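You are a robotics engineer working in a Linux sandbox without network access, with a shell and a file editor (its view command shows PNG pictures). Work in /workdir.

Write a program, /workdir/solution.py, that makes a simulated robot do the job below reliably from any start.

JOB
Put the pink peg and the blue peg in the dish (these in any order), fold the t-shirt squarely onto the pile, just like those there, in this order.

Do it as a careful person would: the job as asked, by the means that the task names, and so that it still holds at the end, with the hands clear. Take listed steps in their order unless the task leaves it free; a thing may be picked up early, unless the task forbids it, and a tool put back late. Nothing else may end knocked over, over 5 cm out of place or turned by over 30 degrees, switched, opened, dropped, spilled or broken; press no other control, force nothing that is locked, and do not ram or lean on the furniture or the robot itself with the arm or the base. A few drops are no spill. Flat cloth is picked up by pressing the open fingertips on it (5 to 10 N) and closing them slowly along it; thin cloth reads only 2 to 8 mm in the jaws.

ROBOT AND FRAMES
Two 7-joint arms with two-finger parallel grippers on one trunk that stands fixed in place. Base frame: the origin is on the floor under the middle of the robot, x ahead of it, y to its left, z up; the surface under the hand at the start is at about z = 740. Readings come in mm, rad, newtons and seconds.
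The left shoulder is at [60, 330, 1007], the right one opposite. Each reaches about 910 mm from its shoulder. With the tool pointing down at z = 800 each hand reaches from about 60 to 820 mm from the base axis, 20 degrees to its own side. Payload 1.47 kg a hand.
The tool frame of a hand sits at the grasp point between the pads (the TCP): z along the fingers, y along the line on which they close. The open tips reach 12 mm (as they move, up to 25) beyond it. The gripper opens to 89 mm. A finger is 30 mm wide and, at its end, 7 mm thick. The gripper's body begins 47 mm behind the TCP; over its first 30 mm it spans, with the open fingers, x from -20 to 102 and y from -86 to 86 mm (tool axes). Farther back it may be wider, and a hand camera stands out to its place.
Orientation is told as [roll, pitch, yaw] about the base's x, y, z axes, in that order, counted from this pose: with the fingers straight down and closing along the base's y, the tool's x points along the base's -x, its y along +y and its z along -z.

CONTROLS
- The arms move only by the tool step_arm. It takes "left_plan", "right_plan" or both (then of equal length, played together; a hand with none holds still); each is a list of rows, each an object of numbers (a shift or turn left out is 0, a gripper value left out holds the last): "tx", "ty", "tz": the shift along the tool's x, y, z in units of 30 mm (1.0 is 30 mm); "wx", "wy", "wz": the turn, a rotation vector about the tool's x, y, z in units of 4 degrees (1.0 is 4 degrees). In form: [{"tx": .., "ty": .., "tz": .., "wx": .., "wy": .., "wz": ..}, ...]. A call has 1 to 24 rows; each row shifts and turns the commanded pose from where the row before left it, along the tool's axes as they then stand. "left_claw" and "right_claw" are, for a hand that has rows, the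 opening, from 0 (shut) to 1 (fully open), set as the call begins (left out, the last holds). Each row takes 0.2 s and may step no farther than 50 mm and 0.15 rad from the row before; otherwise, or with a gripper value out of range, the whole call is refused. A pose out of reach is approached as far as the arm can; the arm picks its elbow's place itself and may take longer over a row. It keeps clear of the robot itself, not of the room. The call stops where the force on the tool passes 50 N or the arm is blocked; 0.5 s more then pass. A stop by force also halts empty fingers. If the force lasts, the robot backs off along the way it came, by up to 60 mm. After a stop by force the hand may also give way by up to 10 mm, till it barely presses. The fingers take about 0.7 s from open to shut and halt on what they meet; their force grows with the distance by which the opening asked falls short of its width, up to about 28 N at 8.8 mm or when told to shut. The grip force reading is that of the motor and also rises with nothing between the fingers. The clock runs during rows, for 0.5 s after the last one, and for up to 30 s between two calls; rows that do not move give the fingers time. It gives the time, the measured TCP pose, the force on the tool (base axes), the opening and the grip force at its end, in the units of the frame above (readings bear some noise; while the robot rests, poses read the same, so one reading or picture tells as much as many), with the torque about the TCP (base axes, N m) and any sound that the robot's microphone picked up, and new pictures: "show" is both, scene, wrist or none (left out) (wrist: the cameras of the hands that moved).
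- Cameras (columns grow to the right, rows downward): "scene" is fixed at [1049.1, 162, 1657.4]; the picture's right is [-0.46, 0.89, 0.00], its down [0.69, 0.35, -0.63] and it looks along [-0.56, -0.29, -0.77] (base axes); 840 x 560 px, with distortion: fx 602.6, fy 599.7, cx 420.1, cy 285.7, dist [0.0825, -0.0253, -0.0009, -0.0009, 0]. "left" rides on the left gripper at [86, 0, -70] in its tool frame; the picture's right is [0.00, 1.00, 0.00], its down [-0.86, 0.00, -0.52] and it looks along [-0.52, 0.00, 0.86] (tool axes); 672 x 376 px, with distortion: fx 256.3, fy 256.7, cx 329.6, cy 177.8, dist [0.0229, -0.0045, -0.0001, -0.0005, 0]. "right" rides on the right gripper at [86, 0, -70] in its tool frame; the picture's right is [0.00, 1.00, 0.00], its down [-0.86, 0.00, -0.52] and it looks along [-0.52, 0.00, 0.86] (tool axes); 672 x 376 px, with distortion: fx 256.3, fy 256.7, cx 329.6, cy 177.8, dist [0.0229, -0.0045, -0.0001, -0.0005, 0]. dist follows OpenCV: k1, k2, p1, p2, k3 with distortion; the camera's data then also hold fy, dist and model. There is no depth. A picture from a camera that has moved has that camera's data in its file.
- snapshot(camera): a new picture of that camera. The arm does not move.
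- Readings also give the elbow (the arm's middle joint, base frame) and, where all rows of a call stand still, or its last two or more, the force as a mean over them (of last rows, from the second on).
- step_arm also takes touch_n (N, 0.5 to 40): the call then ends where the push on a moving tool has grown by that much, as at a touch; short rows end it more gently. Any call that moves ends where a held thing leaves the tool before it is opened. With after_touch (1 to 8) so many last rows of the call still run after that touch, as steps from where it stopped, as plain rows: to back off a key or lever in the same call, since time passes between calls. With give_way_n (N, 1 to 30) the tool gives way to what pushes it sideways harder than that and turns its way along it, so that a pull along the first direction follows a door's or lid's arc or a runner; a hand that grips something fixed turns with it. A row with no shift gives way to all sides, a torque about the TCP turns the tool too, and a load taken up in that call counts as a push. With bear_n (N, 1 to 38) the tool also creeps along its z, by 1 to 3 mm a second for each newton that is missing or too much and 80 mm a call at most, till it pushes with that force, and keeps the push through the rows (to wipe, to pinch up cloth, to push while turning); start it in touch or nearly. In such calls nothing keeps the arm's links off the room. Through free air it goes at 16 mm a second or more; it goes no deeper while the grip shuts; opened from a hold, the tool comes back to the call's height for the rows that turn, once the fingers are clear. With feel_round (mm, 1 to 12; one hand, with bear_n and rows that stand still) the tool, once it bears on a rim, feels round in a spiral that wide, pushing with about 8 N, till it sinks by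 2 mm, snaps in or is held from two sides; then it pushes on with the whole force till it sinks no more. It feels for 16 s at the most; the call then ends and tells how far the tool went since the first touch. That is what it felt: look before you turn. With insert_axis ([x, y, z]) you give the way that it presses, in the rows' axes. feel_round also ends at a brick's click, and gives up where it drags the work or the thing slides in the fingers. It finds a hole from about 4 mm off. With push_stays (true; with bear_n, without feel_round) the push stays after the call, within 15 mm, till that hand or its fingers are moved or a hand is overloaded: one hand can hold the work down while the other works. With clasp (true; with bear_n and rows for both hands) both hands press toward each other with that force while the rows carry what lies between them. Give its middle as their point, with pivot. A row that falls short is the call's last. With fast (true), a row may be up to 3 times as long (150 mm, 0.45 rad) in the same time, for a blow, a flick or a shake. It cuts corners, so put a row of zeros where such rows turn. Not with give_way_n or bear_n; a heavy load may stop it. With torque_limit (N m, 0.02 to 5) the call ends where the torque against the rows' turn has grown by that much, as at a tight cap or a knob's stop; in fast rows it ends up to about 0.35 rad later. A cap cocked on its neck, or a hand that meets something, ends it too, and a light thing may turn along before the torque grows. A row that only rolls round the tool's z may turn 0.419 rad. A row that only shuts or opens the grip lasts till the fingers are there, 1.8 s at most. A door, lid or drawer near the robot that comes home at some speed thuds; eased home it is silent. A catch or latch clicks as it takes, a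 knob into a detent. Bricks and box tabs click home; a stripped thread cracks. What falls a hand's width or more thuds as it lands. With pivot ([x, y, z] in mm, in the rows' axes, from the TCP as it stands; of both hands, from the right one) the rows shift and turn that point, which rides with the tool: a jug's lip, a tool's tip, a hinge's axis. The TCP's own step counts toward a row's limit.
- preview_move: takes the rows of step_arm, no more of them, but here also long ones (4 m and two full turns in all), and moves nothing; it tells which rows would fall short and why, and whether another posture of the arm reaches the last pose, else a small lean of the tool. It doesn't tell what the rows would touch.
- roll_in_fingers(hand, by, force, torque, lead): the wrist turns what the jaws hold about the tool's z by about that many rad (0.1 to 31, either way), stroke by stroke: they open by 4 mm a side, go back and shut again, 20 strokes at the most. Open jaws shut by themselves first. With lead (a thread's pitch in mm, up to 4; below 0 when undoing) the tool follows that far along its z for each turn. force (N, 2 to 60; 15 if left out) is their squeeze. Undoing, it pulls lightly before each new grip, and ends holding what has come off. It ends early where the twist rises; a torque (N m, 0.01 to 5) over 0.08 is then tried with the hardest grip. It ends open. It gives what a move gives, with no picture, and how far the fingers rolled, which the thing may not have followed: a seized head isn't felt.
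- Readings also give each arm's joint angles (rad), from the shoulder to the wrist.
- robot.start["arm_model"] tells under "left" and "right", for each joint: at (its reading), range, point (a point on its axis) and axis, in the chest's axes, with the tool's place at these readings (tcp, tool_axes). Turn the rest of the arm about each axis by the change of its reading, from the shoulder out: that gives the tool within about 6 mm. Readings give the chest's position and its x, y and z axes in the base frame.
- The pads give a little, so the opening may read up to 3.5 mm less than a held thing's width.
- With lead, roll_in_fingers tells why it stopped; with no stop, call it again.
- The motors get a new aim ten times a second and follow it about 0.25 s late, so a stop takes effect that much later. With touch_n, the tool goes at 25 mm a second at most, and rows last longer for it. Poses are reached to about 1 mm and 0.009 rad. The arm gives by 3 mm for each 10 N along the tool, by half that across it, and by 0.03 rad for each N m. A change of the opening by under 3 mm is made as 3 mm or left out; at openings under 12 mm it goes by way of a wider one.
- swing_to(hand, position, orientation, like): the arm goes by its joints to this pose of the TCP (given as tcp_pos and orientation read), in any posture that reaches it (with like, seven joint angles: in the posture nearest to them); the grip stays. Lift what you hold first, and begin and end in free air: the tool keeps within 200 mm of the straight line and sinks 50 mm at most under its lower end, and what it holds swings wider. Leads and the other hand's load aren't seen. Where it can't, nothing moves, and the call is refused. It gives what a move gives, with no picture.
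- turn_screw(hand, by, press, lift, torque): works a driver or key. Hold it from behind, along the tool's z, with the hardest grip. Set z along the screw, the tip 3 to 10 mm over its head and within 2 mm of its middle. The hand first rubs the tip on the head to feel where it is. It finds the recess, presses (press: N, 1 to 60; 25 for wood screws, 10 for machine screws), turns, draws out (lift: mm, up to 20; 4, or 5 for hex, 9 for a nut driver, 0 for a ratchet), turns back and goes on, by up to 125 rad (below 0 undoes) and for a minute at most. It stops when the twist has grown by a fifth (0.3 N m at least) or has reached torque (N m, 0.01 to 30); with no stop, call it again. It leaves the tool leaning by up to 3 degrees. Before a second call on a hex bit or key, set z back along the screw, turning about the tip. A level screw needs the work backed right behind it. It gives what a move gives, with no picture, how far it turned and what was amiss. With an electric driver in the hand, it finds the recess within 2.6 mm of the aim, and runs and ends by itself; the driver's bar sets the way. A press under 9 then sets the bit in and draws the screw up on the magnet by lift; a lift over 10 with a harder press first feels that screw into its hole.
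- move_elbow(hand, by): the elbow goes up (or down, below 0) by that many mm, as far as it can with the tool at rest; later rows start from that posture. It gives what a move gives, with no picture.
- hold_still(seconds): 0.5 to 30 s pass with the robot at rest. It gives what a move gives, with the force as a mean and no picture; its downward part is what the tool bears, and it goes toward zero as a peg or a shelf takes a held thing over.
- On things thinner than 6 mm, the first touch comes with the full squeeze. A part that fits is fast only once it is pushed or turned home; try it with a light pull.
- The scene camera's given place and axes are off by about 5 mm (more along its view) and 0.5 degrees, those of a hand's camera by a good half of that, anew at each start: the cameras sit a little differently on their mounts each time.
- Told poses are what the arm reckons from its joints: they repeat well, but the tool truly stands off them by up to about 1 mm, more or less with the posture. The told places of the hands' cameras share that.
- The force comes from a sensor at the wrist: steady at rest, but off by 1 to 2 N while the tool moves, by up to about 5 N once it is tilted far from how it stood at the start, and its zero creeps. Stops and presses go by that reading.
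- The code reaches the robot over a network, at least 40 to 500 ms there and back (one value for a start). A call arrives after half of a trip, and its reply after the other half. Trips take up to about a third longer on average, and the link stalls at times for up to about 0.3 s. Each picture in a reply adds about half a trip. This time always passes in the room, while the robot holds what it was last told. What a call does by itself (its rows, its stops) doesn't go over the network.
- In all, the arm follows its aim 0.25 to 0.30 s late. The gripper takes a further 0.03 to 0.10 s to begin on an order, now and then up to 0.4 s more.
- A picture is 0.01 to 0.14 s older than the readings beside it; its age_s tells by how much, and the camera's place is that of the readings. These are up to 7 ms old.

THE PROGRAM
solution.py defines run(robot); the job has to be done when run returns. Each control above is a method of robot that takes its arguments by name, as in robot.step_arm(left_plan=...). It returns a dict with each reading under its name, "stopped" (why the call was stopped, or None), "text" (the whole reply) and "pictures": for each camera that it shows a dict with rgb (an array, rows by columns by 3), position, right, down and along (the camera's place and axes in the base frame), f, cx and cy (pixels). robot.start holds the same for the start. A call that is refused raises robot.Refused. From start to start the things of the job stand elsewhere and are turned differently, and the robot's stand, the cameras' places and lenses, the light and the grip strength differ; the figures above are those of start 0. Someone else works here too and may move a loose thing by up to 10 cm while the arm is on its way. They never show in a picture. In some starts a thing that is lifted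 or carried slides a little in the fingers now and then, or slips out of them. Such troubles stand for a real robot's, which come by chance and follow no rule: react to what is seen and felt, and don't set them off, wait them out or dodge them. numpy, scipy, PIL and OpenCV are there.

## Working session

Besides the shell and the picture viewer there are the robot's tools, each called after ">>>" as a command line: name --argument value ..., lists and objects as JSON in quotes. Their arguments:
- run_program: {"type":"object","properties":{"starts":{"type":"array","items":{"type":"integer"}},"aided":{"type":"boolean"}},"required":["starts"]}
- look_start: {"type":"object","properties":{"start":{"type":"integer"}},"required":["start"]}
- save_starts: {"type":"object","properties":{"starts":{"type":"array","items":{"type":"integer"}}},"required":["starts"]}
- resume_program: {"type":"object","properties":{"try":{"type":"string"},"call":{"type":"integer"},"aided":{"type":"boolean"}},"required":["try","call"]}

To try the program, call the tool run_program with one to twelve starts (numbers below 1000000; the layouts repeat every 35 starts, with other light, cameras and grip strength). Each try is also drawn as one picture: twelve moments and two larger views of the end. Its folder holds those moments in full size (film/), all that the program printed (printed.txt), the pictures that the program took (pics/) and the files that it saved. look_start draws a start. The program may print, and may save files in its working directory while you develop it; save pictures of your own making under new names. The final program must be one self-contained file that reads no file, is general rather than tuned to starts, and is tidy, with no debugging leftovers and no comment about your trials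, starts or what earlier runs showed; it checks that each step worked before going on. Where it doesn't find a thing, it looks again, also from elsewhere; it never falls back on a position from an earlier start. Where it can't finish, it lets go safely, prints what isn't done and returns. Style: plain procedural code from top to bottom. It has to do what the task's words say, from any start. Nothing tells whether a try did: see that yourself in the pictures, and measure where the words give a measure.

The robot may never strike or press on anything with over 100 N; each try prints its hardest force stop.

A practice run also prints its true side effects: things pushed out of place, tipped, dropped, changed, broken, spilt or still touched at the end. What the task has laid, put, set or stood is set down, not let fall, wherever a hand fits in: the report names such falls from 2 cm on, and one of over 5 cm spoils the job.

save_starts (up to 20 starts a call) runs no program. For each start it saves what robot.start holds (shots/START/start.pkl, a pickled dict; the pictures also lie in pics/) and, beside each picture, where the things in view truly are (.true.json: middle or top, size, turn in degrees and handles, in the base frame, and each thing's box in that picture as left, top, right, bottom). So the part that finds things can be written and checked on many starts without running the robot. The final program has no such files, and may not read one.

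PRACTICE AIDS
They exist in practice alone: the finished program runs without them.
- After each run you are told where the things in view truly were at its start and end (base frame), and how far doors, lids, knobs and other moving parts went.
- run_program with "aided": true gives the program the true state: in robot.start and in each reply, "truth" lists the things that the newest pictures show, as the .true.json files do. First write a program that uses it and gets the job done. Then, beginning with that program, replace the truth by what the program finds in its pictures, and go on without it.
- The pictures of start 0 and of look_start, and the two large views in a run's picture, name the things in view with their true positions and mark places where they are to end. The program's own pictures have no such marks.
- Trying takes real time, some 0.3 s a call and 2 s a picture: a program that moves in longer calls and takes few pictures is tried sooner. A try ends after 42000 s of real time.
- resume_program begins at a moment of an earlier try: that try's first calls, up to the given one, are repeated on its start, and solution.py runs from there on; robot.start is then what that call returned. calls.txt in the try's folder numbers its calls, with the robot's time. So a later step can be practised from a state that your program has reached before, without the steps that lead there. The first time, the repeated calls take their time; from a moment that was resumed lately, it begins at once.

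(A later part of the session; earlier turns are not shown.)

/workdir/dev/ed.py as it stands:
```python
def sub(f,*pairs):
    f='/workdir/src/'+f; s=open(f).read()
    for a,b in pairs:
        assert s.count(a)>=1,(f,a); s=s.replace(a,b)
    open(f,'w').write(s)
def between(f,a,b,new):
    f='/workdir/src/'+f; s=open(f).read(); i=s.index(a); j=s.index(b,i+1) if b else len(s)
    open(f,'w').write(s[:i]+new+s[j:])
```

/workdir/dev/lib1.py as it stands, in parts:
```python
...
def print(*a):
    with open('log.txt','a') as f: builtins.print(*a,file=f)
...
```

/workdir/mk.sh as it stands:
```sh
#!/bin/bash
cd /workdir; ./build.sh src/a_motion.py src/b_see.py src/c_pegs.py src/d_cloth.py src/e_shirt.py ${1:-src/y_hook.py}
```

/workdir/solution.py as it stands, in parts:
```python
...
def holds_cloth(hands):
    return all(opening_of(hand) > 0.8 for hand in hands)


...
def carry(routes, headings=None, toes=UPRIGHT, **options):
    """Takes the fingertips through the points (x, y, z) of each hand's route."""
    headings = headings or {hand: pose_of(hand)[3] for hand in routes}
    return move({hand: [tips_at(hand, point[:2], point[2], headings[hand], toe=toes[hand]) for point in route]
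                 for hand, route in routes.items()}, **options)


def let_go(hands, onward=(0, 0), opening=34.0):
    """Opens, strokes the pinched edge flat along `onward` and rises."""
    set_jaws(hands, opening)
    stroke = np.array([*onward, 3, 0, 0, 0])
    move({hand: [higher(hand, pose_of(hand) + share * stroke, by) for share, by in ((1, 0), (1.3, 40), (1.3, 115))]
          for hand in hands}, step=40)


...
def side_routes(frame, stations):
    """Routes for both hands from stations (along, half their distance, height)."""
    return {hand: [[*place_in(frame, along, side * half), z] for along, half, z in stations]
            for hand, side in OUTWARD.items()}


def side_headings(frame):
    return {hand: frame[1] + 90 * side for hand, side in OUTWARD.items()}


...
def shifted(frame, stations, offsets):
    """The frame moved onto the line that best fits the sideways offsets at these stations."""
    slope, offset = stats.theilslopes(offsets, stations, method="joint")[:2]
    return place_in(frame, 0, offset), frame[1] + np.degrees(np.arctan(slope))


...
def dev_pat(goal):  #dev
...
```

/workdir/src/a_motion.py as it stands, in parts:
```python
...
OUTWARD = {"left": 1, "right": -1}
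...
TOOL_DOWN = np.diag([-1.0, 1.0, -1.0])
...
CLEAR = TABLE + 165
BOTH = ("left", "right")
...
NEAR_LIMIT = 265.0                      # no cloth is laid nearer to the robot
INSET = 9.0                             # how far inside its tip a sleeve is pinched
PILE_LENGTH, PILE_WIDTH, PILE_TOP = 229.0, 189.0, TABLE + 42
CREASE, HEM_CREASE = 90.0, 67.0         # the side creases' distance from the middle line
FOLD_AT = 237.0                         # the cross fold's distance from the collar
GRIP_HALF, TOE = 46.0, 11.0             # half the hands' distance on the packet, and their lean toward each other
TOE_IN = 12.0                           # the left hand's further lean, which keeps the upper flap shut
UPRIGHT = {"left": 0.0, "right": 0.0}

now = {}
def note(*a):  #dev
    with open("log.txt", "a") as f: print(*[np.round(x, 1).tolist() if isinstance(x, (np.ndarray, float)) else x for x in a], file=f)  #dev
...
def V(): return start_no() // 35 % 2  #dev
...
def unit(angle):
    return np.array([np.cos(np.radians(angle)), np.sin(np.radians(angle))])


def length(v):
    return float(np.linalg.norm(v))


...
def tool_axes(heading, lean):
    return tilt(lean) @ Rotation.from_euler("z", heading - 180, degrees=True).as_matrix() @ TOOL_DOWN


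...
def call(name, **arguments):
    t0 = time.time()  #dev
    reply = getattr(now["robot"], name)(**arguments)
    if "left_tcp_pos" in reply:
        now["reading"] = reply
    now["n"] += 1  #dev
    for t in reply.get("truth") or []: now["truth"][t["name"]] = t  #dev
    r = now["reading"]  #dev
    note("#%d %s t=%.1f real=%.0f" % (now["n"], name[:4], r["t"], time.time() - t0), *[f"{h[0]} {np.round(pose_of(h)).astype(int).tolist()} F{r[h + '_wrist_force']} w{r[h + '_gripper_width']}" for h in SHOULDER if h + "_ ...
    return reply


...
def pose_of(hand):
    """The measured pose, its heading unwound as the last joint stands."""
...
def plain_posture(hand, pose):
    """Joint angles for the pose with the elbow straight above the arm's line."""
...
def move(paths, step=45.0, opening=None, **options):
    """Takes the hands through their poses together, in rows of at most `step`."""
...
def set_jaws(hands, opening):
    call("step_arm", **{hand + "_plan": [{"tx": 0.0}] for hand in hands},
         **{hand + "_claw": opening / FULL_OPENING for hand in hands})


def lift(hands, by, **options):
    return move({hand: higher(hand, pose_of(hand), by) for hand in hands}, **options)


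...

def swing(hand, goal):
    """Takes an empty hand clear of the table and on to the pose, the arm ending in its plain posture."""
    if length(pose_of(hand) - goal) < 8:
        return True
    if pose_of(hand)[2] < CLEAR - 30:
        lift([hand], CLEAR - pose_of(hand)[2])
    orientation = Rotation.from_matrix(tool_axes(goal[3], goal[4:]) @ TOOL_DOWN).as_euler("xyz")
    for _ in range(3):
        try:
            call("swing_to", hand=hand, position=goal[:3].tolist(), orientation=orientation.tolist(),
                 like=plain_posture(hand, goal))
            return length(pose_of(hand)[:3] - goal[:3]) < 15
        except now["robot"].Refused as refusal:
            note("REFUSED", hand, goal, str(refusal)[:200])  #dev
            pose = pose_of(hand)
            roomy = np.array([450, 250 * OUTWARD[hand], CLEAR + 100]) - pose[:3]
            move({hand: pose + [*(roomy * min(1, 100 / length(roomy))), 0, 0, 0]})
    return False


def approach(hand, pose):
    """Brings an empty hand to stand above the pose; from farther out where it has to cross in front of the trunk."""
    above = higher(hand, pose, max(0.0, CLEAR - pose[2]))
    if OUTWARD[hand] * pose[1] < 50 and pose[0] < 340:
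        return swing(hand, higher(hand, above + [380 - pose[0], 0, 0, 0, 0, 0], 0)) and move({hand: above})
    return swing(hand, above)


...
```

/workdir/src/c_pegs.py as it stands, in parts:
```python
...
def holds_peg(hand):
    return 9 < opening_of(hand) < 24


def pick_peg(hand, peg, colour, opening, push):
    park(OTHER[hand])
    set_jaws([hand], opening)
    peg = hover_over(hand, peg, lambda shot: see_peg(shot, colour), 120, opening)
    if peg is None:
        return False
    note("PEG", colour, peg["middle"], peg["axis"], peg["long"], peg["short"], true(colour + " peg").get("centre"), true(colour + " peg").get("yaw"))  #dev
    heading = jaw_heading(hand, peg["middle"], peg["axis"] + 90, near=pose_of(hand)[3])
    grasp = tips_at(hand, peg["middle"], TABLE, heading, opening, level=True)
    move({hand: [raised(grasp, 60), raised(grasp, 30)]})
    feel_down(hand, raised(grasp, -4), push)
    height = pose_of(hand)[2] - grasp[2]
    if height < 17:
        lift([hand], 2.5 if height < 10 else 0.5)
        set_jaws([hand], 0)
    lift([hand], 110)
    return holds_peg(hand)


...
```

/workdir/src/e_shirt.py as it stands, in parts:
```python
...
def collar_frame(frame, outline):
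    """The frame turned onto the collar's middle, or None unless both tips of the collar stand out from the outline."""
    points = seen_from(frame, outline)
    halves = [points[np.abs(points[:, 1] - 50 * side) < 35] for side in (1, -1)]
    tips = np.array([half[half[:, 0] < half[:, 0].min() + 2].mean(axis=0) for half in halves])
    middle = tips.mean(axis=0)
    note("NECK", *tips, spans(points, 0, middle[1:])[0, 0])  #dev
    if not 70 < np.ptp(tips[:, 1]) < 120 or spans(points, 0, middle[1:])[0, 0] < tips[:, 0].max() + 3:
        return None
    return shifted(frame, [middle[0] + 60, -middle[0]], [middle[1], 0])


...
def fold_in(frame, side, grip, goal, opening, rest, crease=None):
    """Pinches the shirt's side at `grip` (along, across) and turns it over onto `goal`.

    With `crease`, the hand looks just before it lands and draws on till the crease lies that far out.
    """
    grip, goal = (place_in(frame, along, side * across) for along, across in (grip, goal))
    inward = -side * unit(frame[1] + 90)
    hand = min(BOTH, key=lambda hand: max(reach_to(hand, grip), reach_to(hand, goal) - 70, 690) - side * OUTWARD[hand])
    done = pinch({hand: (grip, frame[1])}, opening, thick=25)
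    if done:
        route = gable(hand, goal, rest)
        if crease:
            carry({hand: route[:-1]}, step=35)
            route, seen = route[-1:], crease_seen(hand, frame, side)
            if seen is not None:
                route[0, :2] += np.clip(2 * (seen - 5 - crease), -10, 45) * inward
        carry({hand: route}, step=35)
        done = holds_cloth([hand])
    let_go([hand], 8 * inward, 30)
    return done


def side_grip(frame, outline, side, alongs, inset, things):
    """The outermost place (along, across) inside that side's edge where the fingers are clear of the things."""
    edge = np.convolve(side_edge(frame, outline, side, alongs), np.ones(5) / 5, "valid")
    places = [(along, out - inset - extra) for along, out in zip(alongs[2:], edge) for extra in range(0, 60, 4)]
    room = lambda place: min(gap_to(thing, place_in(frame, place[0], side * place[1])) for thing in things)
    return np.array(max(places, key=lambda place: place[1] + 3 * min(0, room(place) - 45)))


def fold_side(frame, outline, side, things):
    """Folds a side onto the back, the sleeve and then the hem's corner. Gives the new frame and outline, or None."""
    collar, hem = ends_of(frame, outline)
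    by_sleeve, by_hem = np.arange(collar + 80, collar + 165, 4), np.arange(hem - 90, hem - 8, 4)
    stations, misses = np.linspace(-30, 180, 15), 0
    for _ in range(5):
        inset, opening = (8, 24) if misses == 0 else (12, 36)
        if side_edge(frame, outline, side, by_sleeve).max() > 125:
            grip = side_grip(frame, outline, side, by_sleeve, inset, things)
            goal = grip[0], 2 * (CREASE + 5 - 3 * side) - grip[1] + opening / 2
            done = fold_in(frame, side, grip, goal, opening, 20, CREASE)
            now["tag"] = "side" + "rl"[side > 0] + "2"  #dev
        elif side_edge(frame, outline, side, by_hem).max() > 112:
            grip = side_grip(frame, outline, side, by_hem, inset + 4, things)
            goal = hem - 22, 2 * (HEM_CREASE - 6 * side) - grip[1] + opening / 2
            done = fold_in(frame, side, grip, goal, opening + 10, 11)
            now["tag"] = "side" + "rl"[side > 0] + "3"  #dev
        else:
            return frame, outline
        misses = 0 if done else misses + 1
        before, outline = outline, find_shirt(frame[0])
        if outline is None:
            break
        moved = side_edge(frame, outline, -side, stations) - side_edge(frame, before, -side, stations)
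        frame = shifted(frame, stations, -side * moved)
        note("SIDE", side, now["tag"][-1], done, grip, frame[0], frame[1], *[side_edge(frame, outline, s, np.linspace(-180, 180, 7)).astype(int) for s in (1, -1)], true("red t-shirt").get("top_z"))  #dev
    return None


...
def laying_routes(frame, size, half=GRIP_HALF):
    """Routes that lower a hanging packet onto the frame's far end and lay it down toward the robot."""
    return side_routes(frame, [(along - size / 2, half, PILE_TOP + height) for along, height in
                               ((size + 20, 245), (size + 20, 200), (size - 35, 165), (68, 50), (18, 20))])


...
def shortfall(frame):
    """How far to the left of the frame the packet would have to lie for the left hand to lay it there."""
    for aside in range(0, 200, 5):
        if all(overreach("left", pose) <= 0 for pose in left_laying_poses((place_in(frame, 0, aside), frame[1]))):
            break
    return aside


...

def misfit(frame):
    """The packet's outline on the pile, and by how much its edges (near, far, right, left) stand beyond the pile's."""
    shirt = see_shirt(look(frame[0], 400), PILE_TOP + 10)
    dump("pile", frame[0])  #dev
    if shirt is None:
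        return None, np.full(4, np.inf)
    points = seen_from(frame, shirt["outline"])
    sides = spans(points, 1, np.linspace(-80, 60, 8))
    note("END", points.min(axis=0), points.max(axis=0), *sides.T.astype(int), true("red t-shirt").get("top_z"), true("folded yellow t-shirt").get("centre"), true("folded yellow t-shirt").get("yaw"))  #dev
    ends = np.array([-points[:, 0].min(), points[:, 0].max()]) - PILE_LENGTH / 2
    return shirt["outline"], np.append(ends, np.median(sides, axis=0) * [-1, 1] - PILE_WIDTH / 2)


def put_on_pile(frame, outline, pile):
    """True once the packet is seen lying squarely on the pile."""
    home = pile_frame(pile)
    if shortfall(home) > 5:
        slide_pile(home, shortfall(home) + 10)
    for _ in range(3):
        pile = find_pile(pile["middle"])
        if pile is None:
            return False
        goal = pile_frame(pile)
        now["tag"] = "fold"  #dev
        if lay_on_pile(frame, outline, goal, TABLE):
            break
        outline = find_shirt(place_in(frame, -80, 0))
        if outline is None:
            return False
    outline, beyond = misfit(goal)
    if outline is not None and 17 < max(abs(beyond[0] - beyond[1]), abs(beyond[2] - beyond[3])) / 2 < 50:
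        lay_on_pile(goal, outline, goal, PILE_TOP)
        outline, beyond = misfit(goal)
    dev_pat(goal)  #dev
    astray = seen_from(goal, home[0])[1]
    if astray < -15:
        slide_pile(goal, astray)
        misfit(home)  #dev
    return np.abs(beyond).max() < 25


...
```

View /workdir/viz/a.jpg

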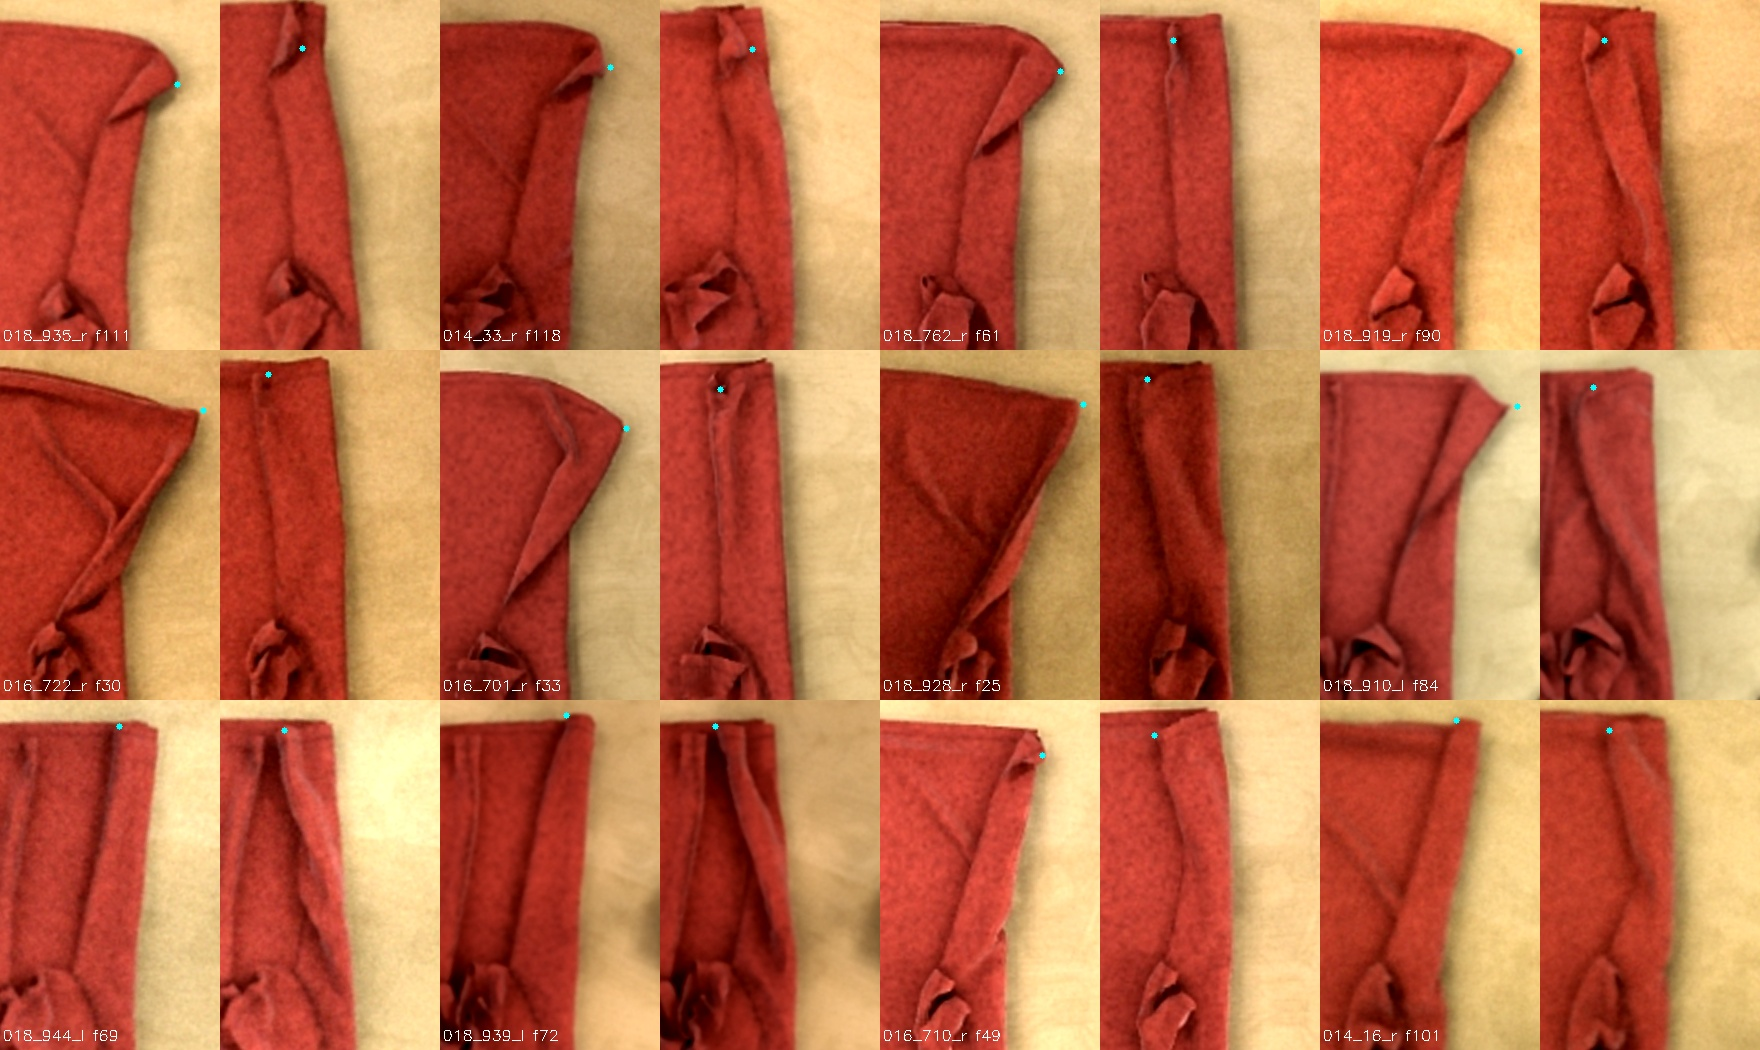

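```bash
cd /workdir && PYTHONPATH=dev python - <<'E'
from ed import *
sub('a_motion.py',
("""    reply = getattr(now["robot"], name)(**arguments)
""","""    try:
        reply = getattr(now["robot"], name)(**arguments)
    except now["robot"].Refused as refusal:
        note("REFUSED", name, arguments.get("hand"), arguments.get("position"), str(refusal)[:200])  #dev
        return {"stopped": str(refusal)}
"""),
("CREASE, HEM_CREASE = 90.0, 67.0         # the side creases' distance from the middle line\n",
 "CREASE, HEM_CREASE = 89.0, 70.0         # the side creases' distance from the middle line\n"),
("""TOE_IN = 12.0                           # the left hand's further lean, which keeps the upper flap shut
""","""TOE_IN = 6.0                            # their further lean, which keeps the hanging flaps shut
"""))
between('a_motion.py','def swing(hand, goal):','def approach(hand, pose):','''def swing(hand, goal):
    """Takes an empty hand clear of the table and on to the pose, the arm ending in its plain posture.

    A hand that is hemmed in first draws back in a straight line toward its own side.
    """
    if length(pose_of(hand) - goal) < 8:
        return True
    if pose_of(hand)[2] < CLEAR - 30:
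        lift([hand], CLEAR - pose_of(hand)[2])
    orientation = Rotation.from_matrix(tool_axes(goal[3], goal[4:]) @ TOOL_DOWN).as_euler("xyz")
    for _ in range(4):
        if pose_of(hand)[2] >= CLEAR - 30 and not call(
                "swing_to", hand=hand, position=goal[:3].tolist(), orientation=orientation.tolist(),
                like=plain_posture(hand, goal))["stopped"]:
            return length(pose_of(hand)[:3] - goal[:3]) < 15
        back = np.array([450, 250 * OUTWARD[hand], CLEAR + 150]) - pose_of(hand)[:3]
        move({hand: pose_of(hand) + [*(back * min(1, 100 / length(back))), 0, 0, 0]})
    return False


''')
sub('c_pegs.py',("""        set_jaws([hand], 0)
""","""        set_jaws([hand], 0)
        if not holds_peg(hand):
            set_jaws([hand], opening)
"""))
sub('e_shirt.py',
("return shifted(frame, [middle[0] + 60, -middle[0]], [middle[1], 0])","return shifted(frame, [middle[0], -middle[0]], [0.7 * middle[1], 0])"),
("""        inset, opening = (8, 24) if misses == 0 else (12, 36)
""","""        inset, opening = (8, 24) if misses == 0 else (12, 34)
"""),
("""            grip = side_grip(frame, outline, side, by_hem, inset + 4, things)
            goal = hem - 22, 2 * (HEM_CREASE - 6 * side) - grip[1] + opening / 2
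            done = fold_in(frame, side, grip, goal, opening + 10, 11)
""","""            grip = side_grip(frame, outline, side, by_hem, inset - 3, things)
            at_corner = grip[0] < hem - 30 or grip[1] > 122
            goal = hem - 18, 2 * HEM_CREASE - (BODY_HALF - 25 if at_corner else grip[1]) + opening / 2
            done = fold_in(frame, side, grip, goal, opening, 11)
"""),
("""    return side_routes(frame, [(along - size / 2, half, PILE_TOP + height) for along, height in
                               ((size + 20, 245), (size + 20, 200), (size - 35, 165), (68, 50), (18, 20))])""",
"""    return side_routes(frame, [(along - size / 2, half, PILE_TOP + height) for along, height in
                               ((size + 25, 245), (size + 25, 200), (size - 29, 165), (74, 50), (24, 20))])"""))
sub('a_motion.py',("INSET = 9.0 ","BODY_HALF = 160.0                       # half the width of the spread shirt's body\nINSET = 9.0 "))
between('e_shirt.py','''    if done:
        routes, toes = laying_routes''','def misfit(frame):','''    if done:
        toes = {"left": toe + TOE_IN, "right": TOE + TOE_IN}
        lifting = side_routes(frame, [(edges.mean() - way * back, half, z) for back, z in
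                                      ((12, floor + 15), (30, floor + 70), (60, floor + 160), (100, PILE_TOP + 260))])
        carry({hand: route[1:2] for hand, route in lifting.items()}, toes=toes, step=35)
        done = holds_cloth(BOTH)
        carry({hand: route[2:] if done else route[:1] for hand, route in lifting.items()}, toes=toes, step=35)
    if done:
        laying = laying_routes(goal, size, half)
        carry({hand: route[:1] for hand, route in laying.items()}, side_headings(goal), toes, step=30)
        cv2.imwrite("y_hang.png", call("snapshot", camera="scene")["pictures"]["scene"]["rgb"][..., ::-1])  #dev
        carry({hand: route[1:] for hand, route in laying.items()}, side_headings(goal), toes, step=30)
    let_go(BOTH, -20 * unit(goal[1]) * done, 44)
    return done


''')
sub('e_shirt.py',("    dev_pat(goal)  #dev\n",""),
("    if outline is not None and 17 < max(abs(beyond[0] - beyond[1]), abs(beyond[2] - beyond[3])) / 2 < 50:\n",
 "    if outline is not None and (V() or 17 < max(abs(beyond[0] - beyond[1]), abs(beyond[2] - beyond[3])) / 2 < 50):\n"))
E
cat > src/y_hook.py <<'E'
def dev_hook(robot):  #dev
    return False  #dev
E
./mk.sh; K=21 python dev/replay.py 016 701 2>&1 | tail -3; tail -42 /tmp/fake_start1436/log.txt | cut -c1-170; python - <<'E'
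import sys;sys.path.insert(0,'/workdir')
import solution as S, numpy as np
for s,p,a in ((3,(382,-490),-5),(9,(384,-486),-5),(10,(387,-454),-17),(14,(350,-591),-13),(19,(409,-578),19),(17,(334,-474),-3),(32,(433,-405),-15)): print(s,S.shortfall((np.array(p,float),a)),end='; ')
E
```

```text
built
#131 swin t=103.3 real=0  
#132 step t=104.6 real=0 l [504, 37, 811, 87, -1, -17] F[0.0, 0.0, 0.0] w44.0 r [502, -69, 810, -93, 1, 11] F[0.0, 0.0, 0.0] w44.0  
#133 step t=107.3 real=0 l [504, 37, 760, 87, -1, -17] F[0.0, 0.0, 0.0] w44.0  
#134 step t=110.0 real=0 r [502, -69, 759, -93, 1, 11] F[0.0, 0.0, 0.0] w44.0  
#135 step t=110.7 real=0 l [504, 37, 758, 87, -1, -17] F[0.0, 0.0, 0.0] w44.0 r [502, -69, 757, -93, 1, 11] F[0.0, 0.0, 0.0] w44.0  
#136 step t=111.4 real=0 l [504, 37, 758, 87, -1, -17] F[0.0, 0.0, 0.0] w4 r [502, -69, 757, -93, 1, 11] F[0.0, 0.0, 0.0] w4  
#137 step t=112.5 real=0 l [488, 41, 836, 87, -1, -23] F[0.0, 0.0, 0.0] w4 r [482, -71, 836, -93, 1, 17] F[0.0, 0.0, 0.0] w4  
#138 step t=114.6 real=0 l [418, 44, 1068, 87, -1, -23] F[0.0, 0.0, 0.0] w4 r [412, -67, 1068, -93, 1, 17] F[0.0, 0.0, 0.0] w4  
#139 step t=117.9 real=0 l [500, -356, 1051, 94, 14, -42] F[0.0, 0.0, 0.0] w4 r [512, -474, 1053, -86, -1, 17] F[0.0, 0.0, 0.0] w4  
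#140 snap t=117.9 real=0  PIC
#141 step t=121.0 real=0 l [291, -377, 828, 94, 1, -23] F[0.0, 0.0, 0.0] w4 r [298, -488, 828, -86, -1, 17] F[0.0, 0.0, 0.0] w4  
#142 step t=121.7 real=0 l [291, -377, 828, 94, 1, -23] F[0.0, 0.0, 0.0] w44.0 r [298, -488, 828, -86, -1, 17] F[0.0, 0.0, 0.0] w44.0  
#143 step t=123.2 real=0 l [265, -379, 947, 94, 1, -23] F[0.0, 0.0, 0.0] w44.0 r [272, -490, 947, -86, -1, 17] F[0.0, 0.0, 0.0] w44.0  
#144 swin t=123.2 real=0  
#145 swin t=123.2 real=0  
#146 step t=123.9 real=0 r [312, -430, 1140, 0, 31, 0] F[0.0, 0.0, 0.0] w89.0  
#147 snap t=123.9 real=0  PIC
LOOK pile 12 [[718, -529, 741], [785, -501, 741], [867, -585, 741], [719, -444, 741]] [879, -502, 745] 0.2 851.0
END [-111.0, -99.5] [125.8, 87.3] [-97, -96, -97, -95, -98, -97, -99, -96] [85, 85, 84, 85, 86, 86, 85, 84] 851.0 [385.0, -436.0, 771.0] -87.0
PACKET [377.3, -434.3] 3.4 215.7 [182.3, 180.5, 186.3, 178.4, 160.3] PILE [376.9, -428.3] 3.7 [385.0, -436.0, 771.0] -87.0 slant 42.5
#148 swin t=123.9 real=0  
#149 swin t=123.9 real=0  
#150 step t=125.0 real=0 l [281, -386, 905, 93, 1, -17] F[0.0, 0.0, 0.0] w44.0  
#151 step t=126.1 real=0 l [281, -386, 853, 93, 1, -17] F[0.0, 0.0, 0.0] w44.0 r [286, -492, 852, -87, -1, 11] F[0.0, 0.0, 0.0] w44.0  
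#152 step t=128.8 real=0 l [281, -386, 802, 93, 1, -17] F[0.0, 0.0, 0.0] w44.0  
#153 step t=131.5 real=0 r [286, -492, 801, -87, -1, 11] F[0.0, 0.0, 0.0] w44.0  
#154 step t=132.2 real=0 l [281, -386, 800, 93, 1, -17] F[0.0, 0.0, 0.0] w44.0 r [286, -492, 799, -87, -1, 11] F[0.0, 0.0, 0.0] w44.0  
#155 step t=132.9 real=0 l [281, -386, 800, 93, 1, -17] F[0.0, 0.0, 0.0] w4 r [286, -492, 799, -87, -1, 11] F[0.0, 0.0, 0.0] w4  
#156 step t=134.0 real=0 l [298, -382, 878, 93, 1, -23] F[0.0, 0.0, 0.0] w4 r [305, -493, 878, -87, -1, 17] F[0.0, 0.0, 0.0] w4  
#157 step t=135.9 real=0 l [367, -374, 1068, 93, 5, -32] F[0.0, 0.0, 0.0] w4 r [375, -489, 1068, -87, -1, 17] F[0.0, 0.0, 0.0] w4  
#158 step t=137.4 real=0 l [501, -356, 1051, 94, 14, -42] F[0.0, 0.0, 0.0] w4 r [513, -474, 1053, -86, -1, 17] F[0.0, 0.0, 0.0] w4  
#159 snap t=137.4 real=0  PIC
#160 step t=140.5 real=0 l [290, -377, 828, 94, 1, -23] F[0.0, 0.0, 0.0] w4 r [297, -488, 828, -86, -1, 17] F[0.0, 0.0, 0.0] w4  
#161 step t=141.2 real=0 l [290, -377, 828, 94, 1, -23] F[0.0, 0.0, 0.0] w44.0 r [297, -488, 828, -86, -1, 17] F[0.0, 0.0, 0.0] w44.0  
#162 step t=142.7 real=0 l [264, -379, 947, 94, 1, -23] F[0.0, 0.0, 0.0] w44.0 r [271, -490, 947, -86, -1, 17] F[0.0, 0.0, 0.0] w44.0  
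#163 swin t=142.7 real=0  
#164 swin t=142.7 real=0  
#165 step t=143.4 real=0 r [312, -430, 1140, 0, 31, 0] F[0.0, 0.0, 0.0] w89.0  
#166 snap t=143.4 real=0  PIC
LOOK pile 13 [[718, -529, 741], [785, -501, 741], [867, -585, 741], [719, -444, 741]] [879, -502, 745] 0.2 851.0
END [-111.0, -99.5] [125.8, 87.3] [-97, -96, -97, -95, -98, -97, -99, -96] [85, 85, 84, 85, 86, 86, 85, 84] 851.0 [385.0, -436.0, 771.0] -87.0
#167 swin t=143.4 real=0  
3 10; 9 5; 10 10; 14 130; 19 50; 17 0; 32 0; 
```

```bash
cd /workdir; cat mk.sh; wc -l src/*.py
```

```text
#!/bin/bash
cd /workdir; ./build.sh src/a_motion.py src/b_see.py src/c_pegs.py src/d_cloth.py src/e_shirt.py ${1:-src/y_hook.py}
  270 src/a_motion.py
  150 src/b_see.py
   99 src/c_pegs.py
  191 src/d_cloth.py
  398 src/e_shirt.py
    2 src/y_hook.py
   36 src/z_dry.py
   88 src/z_exp8.py
    2 src/z_pegtest.py
 1236 total
```

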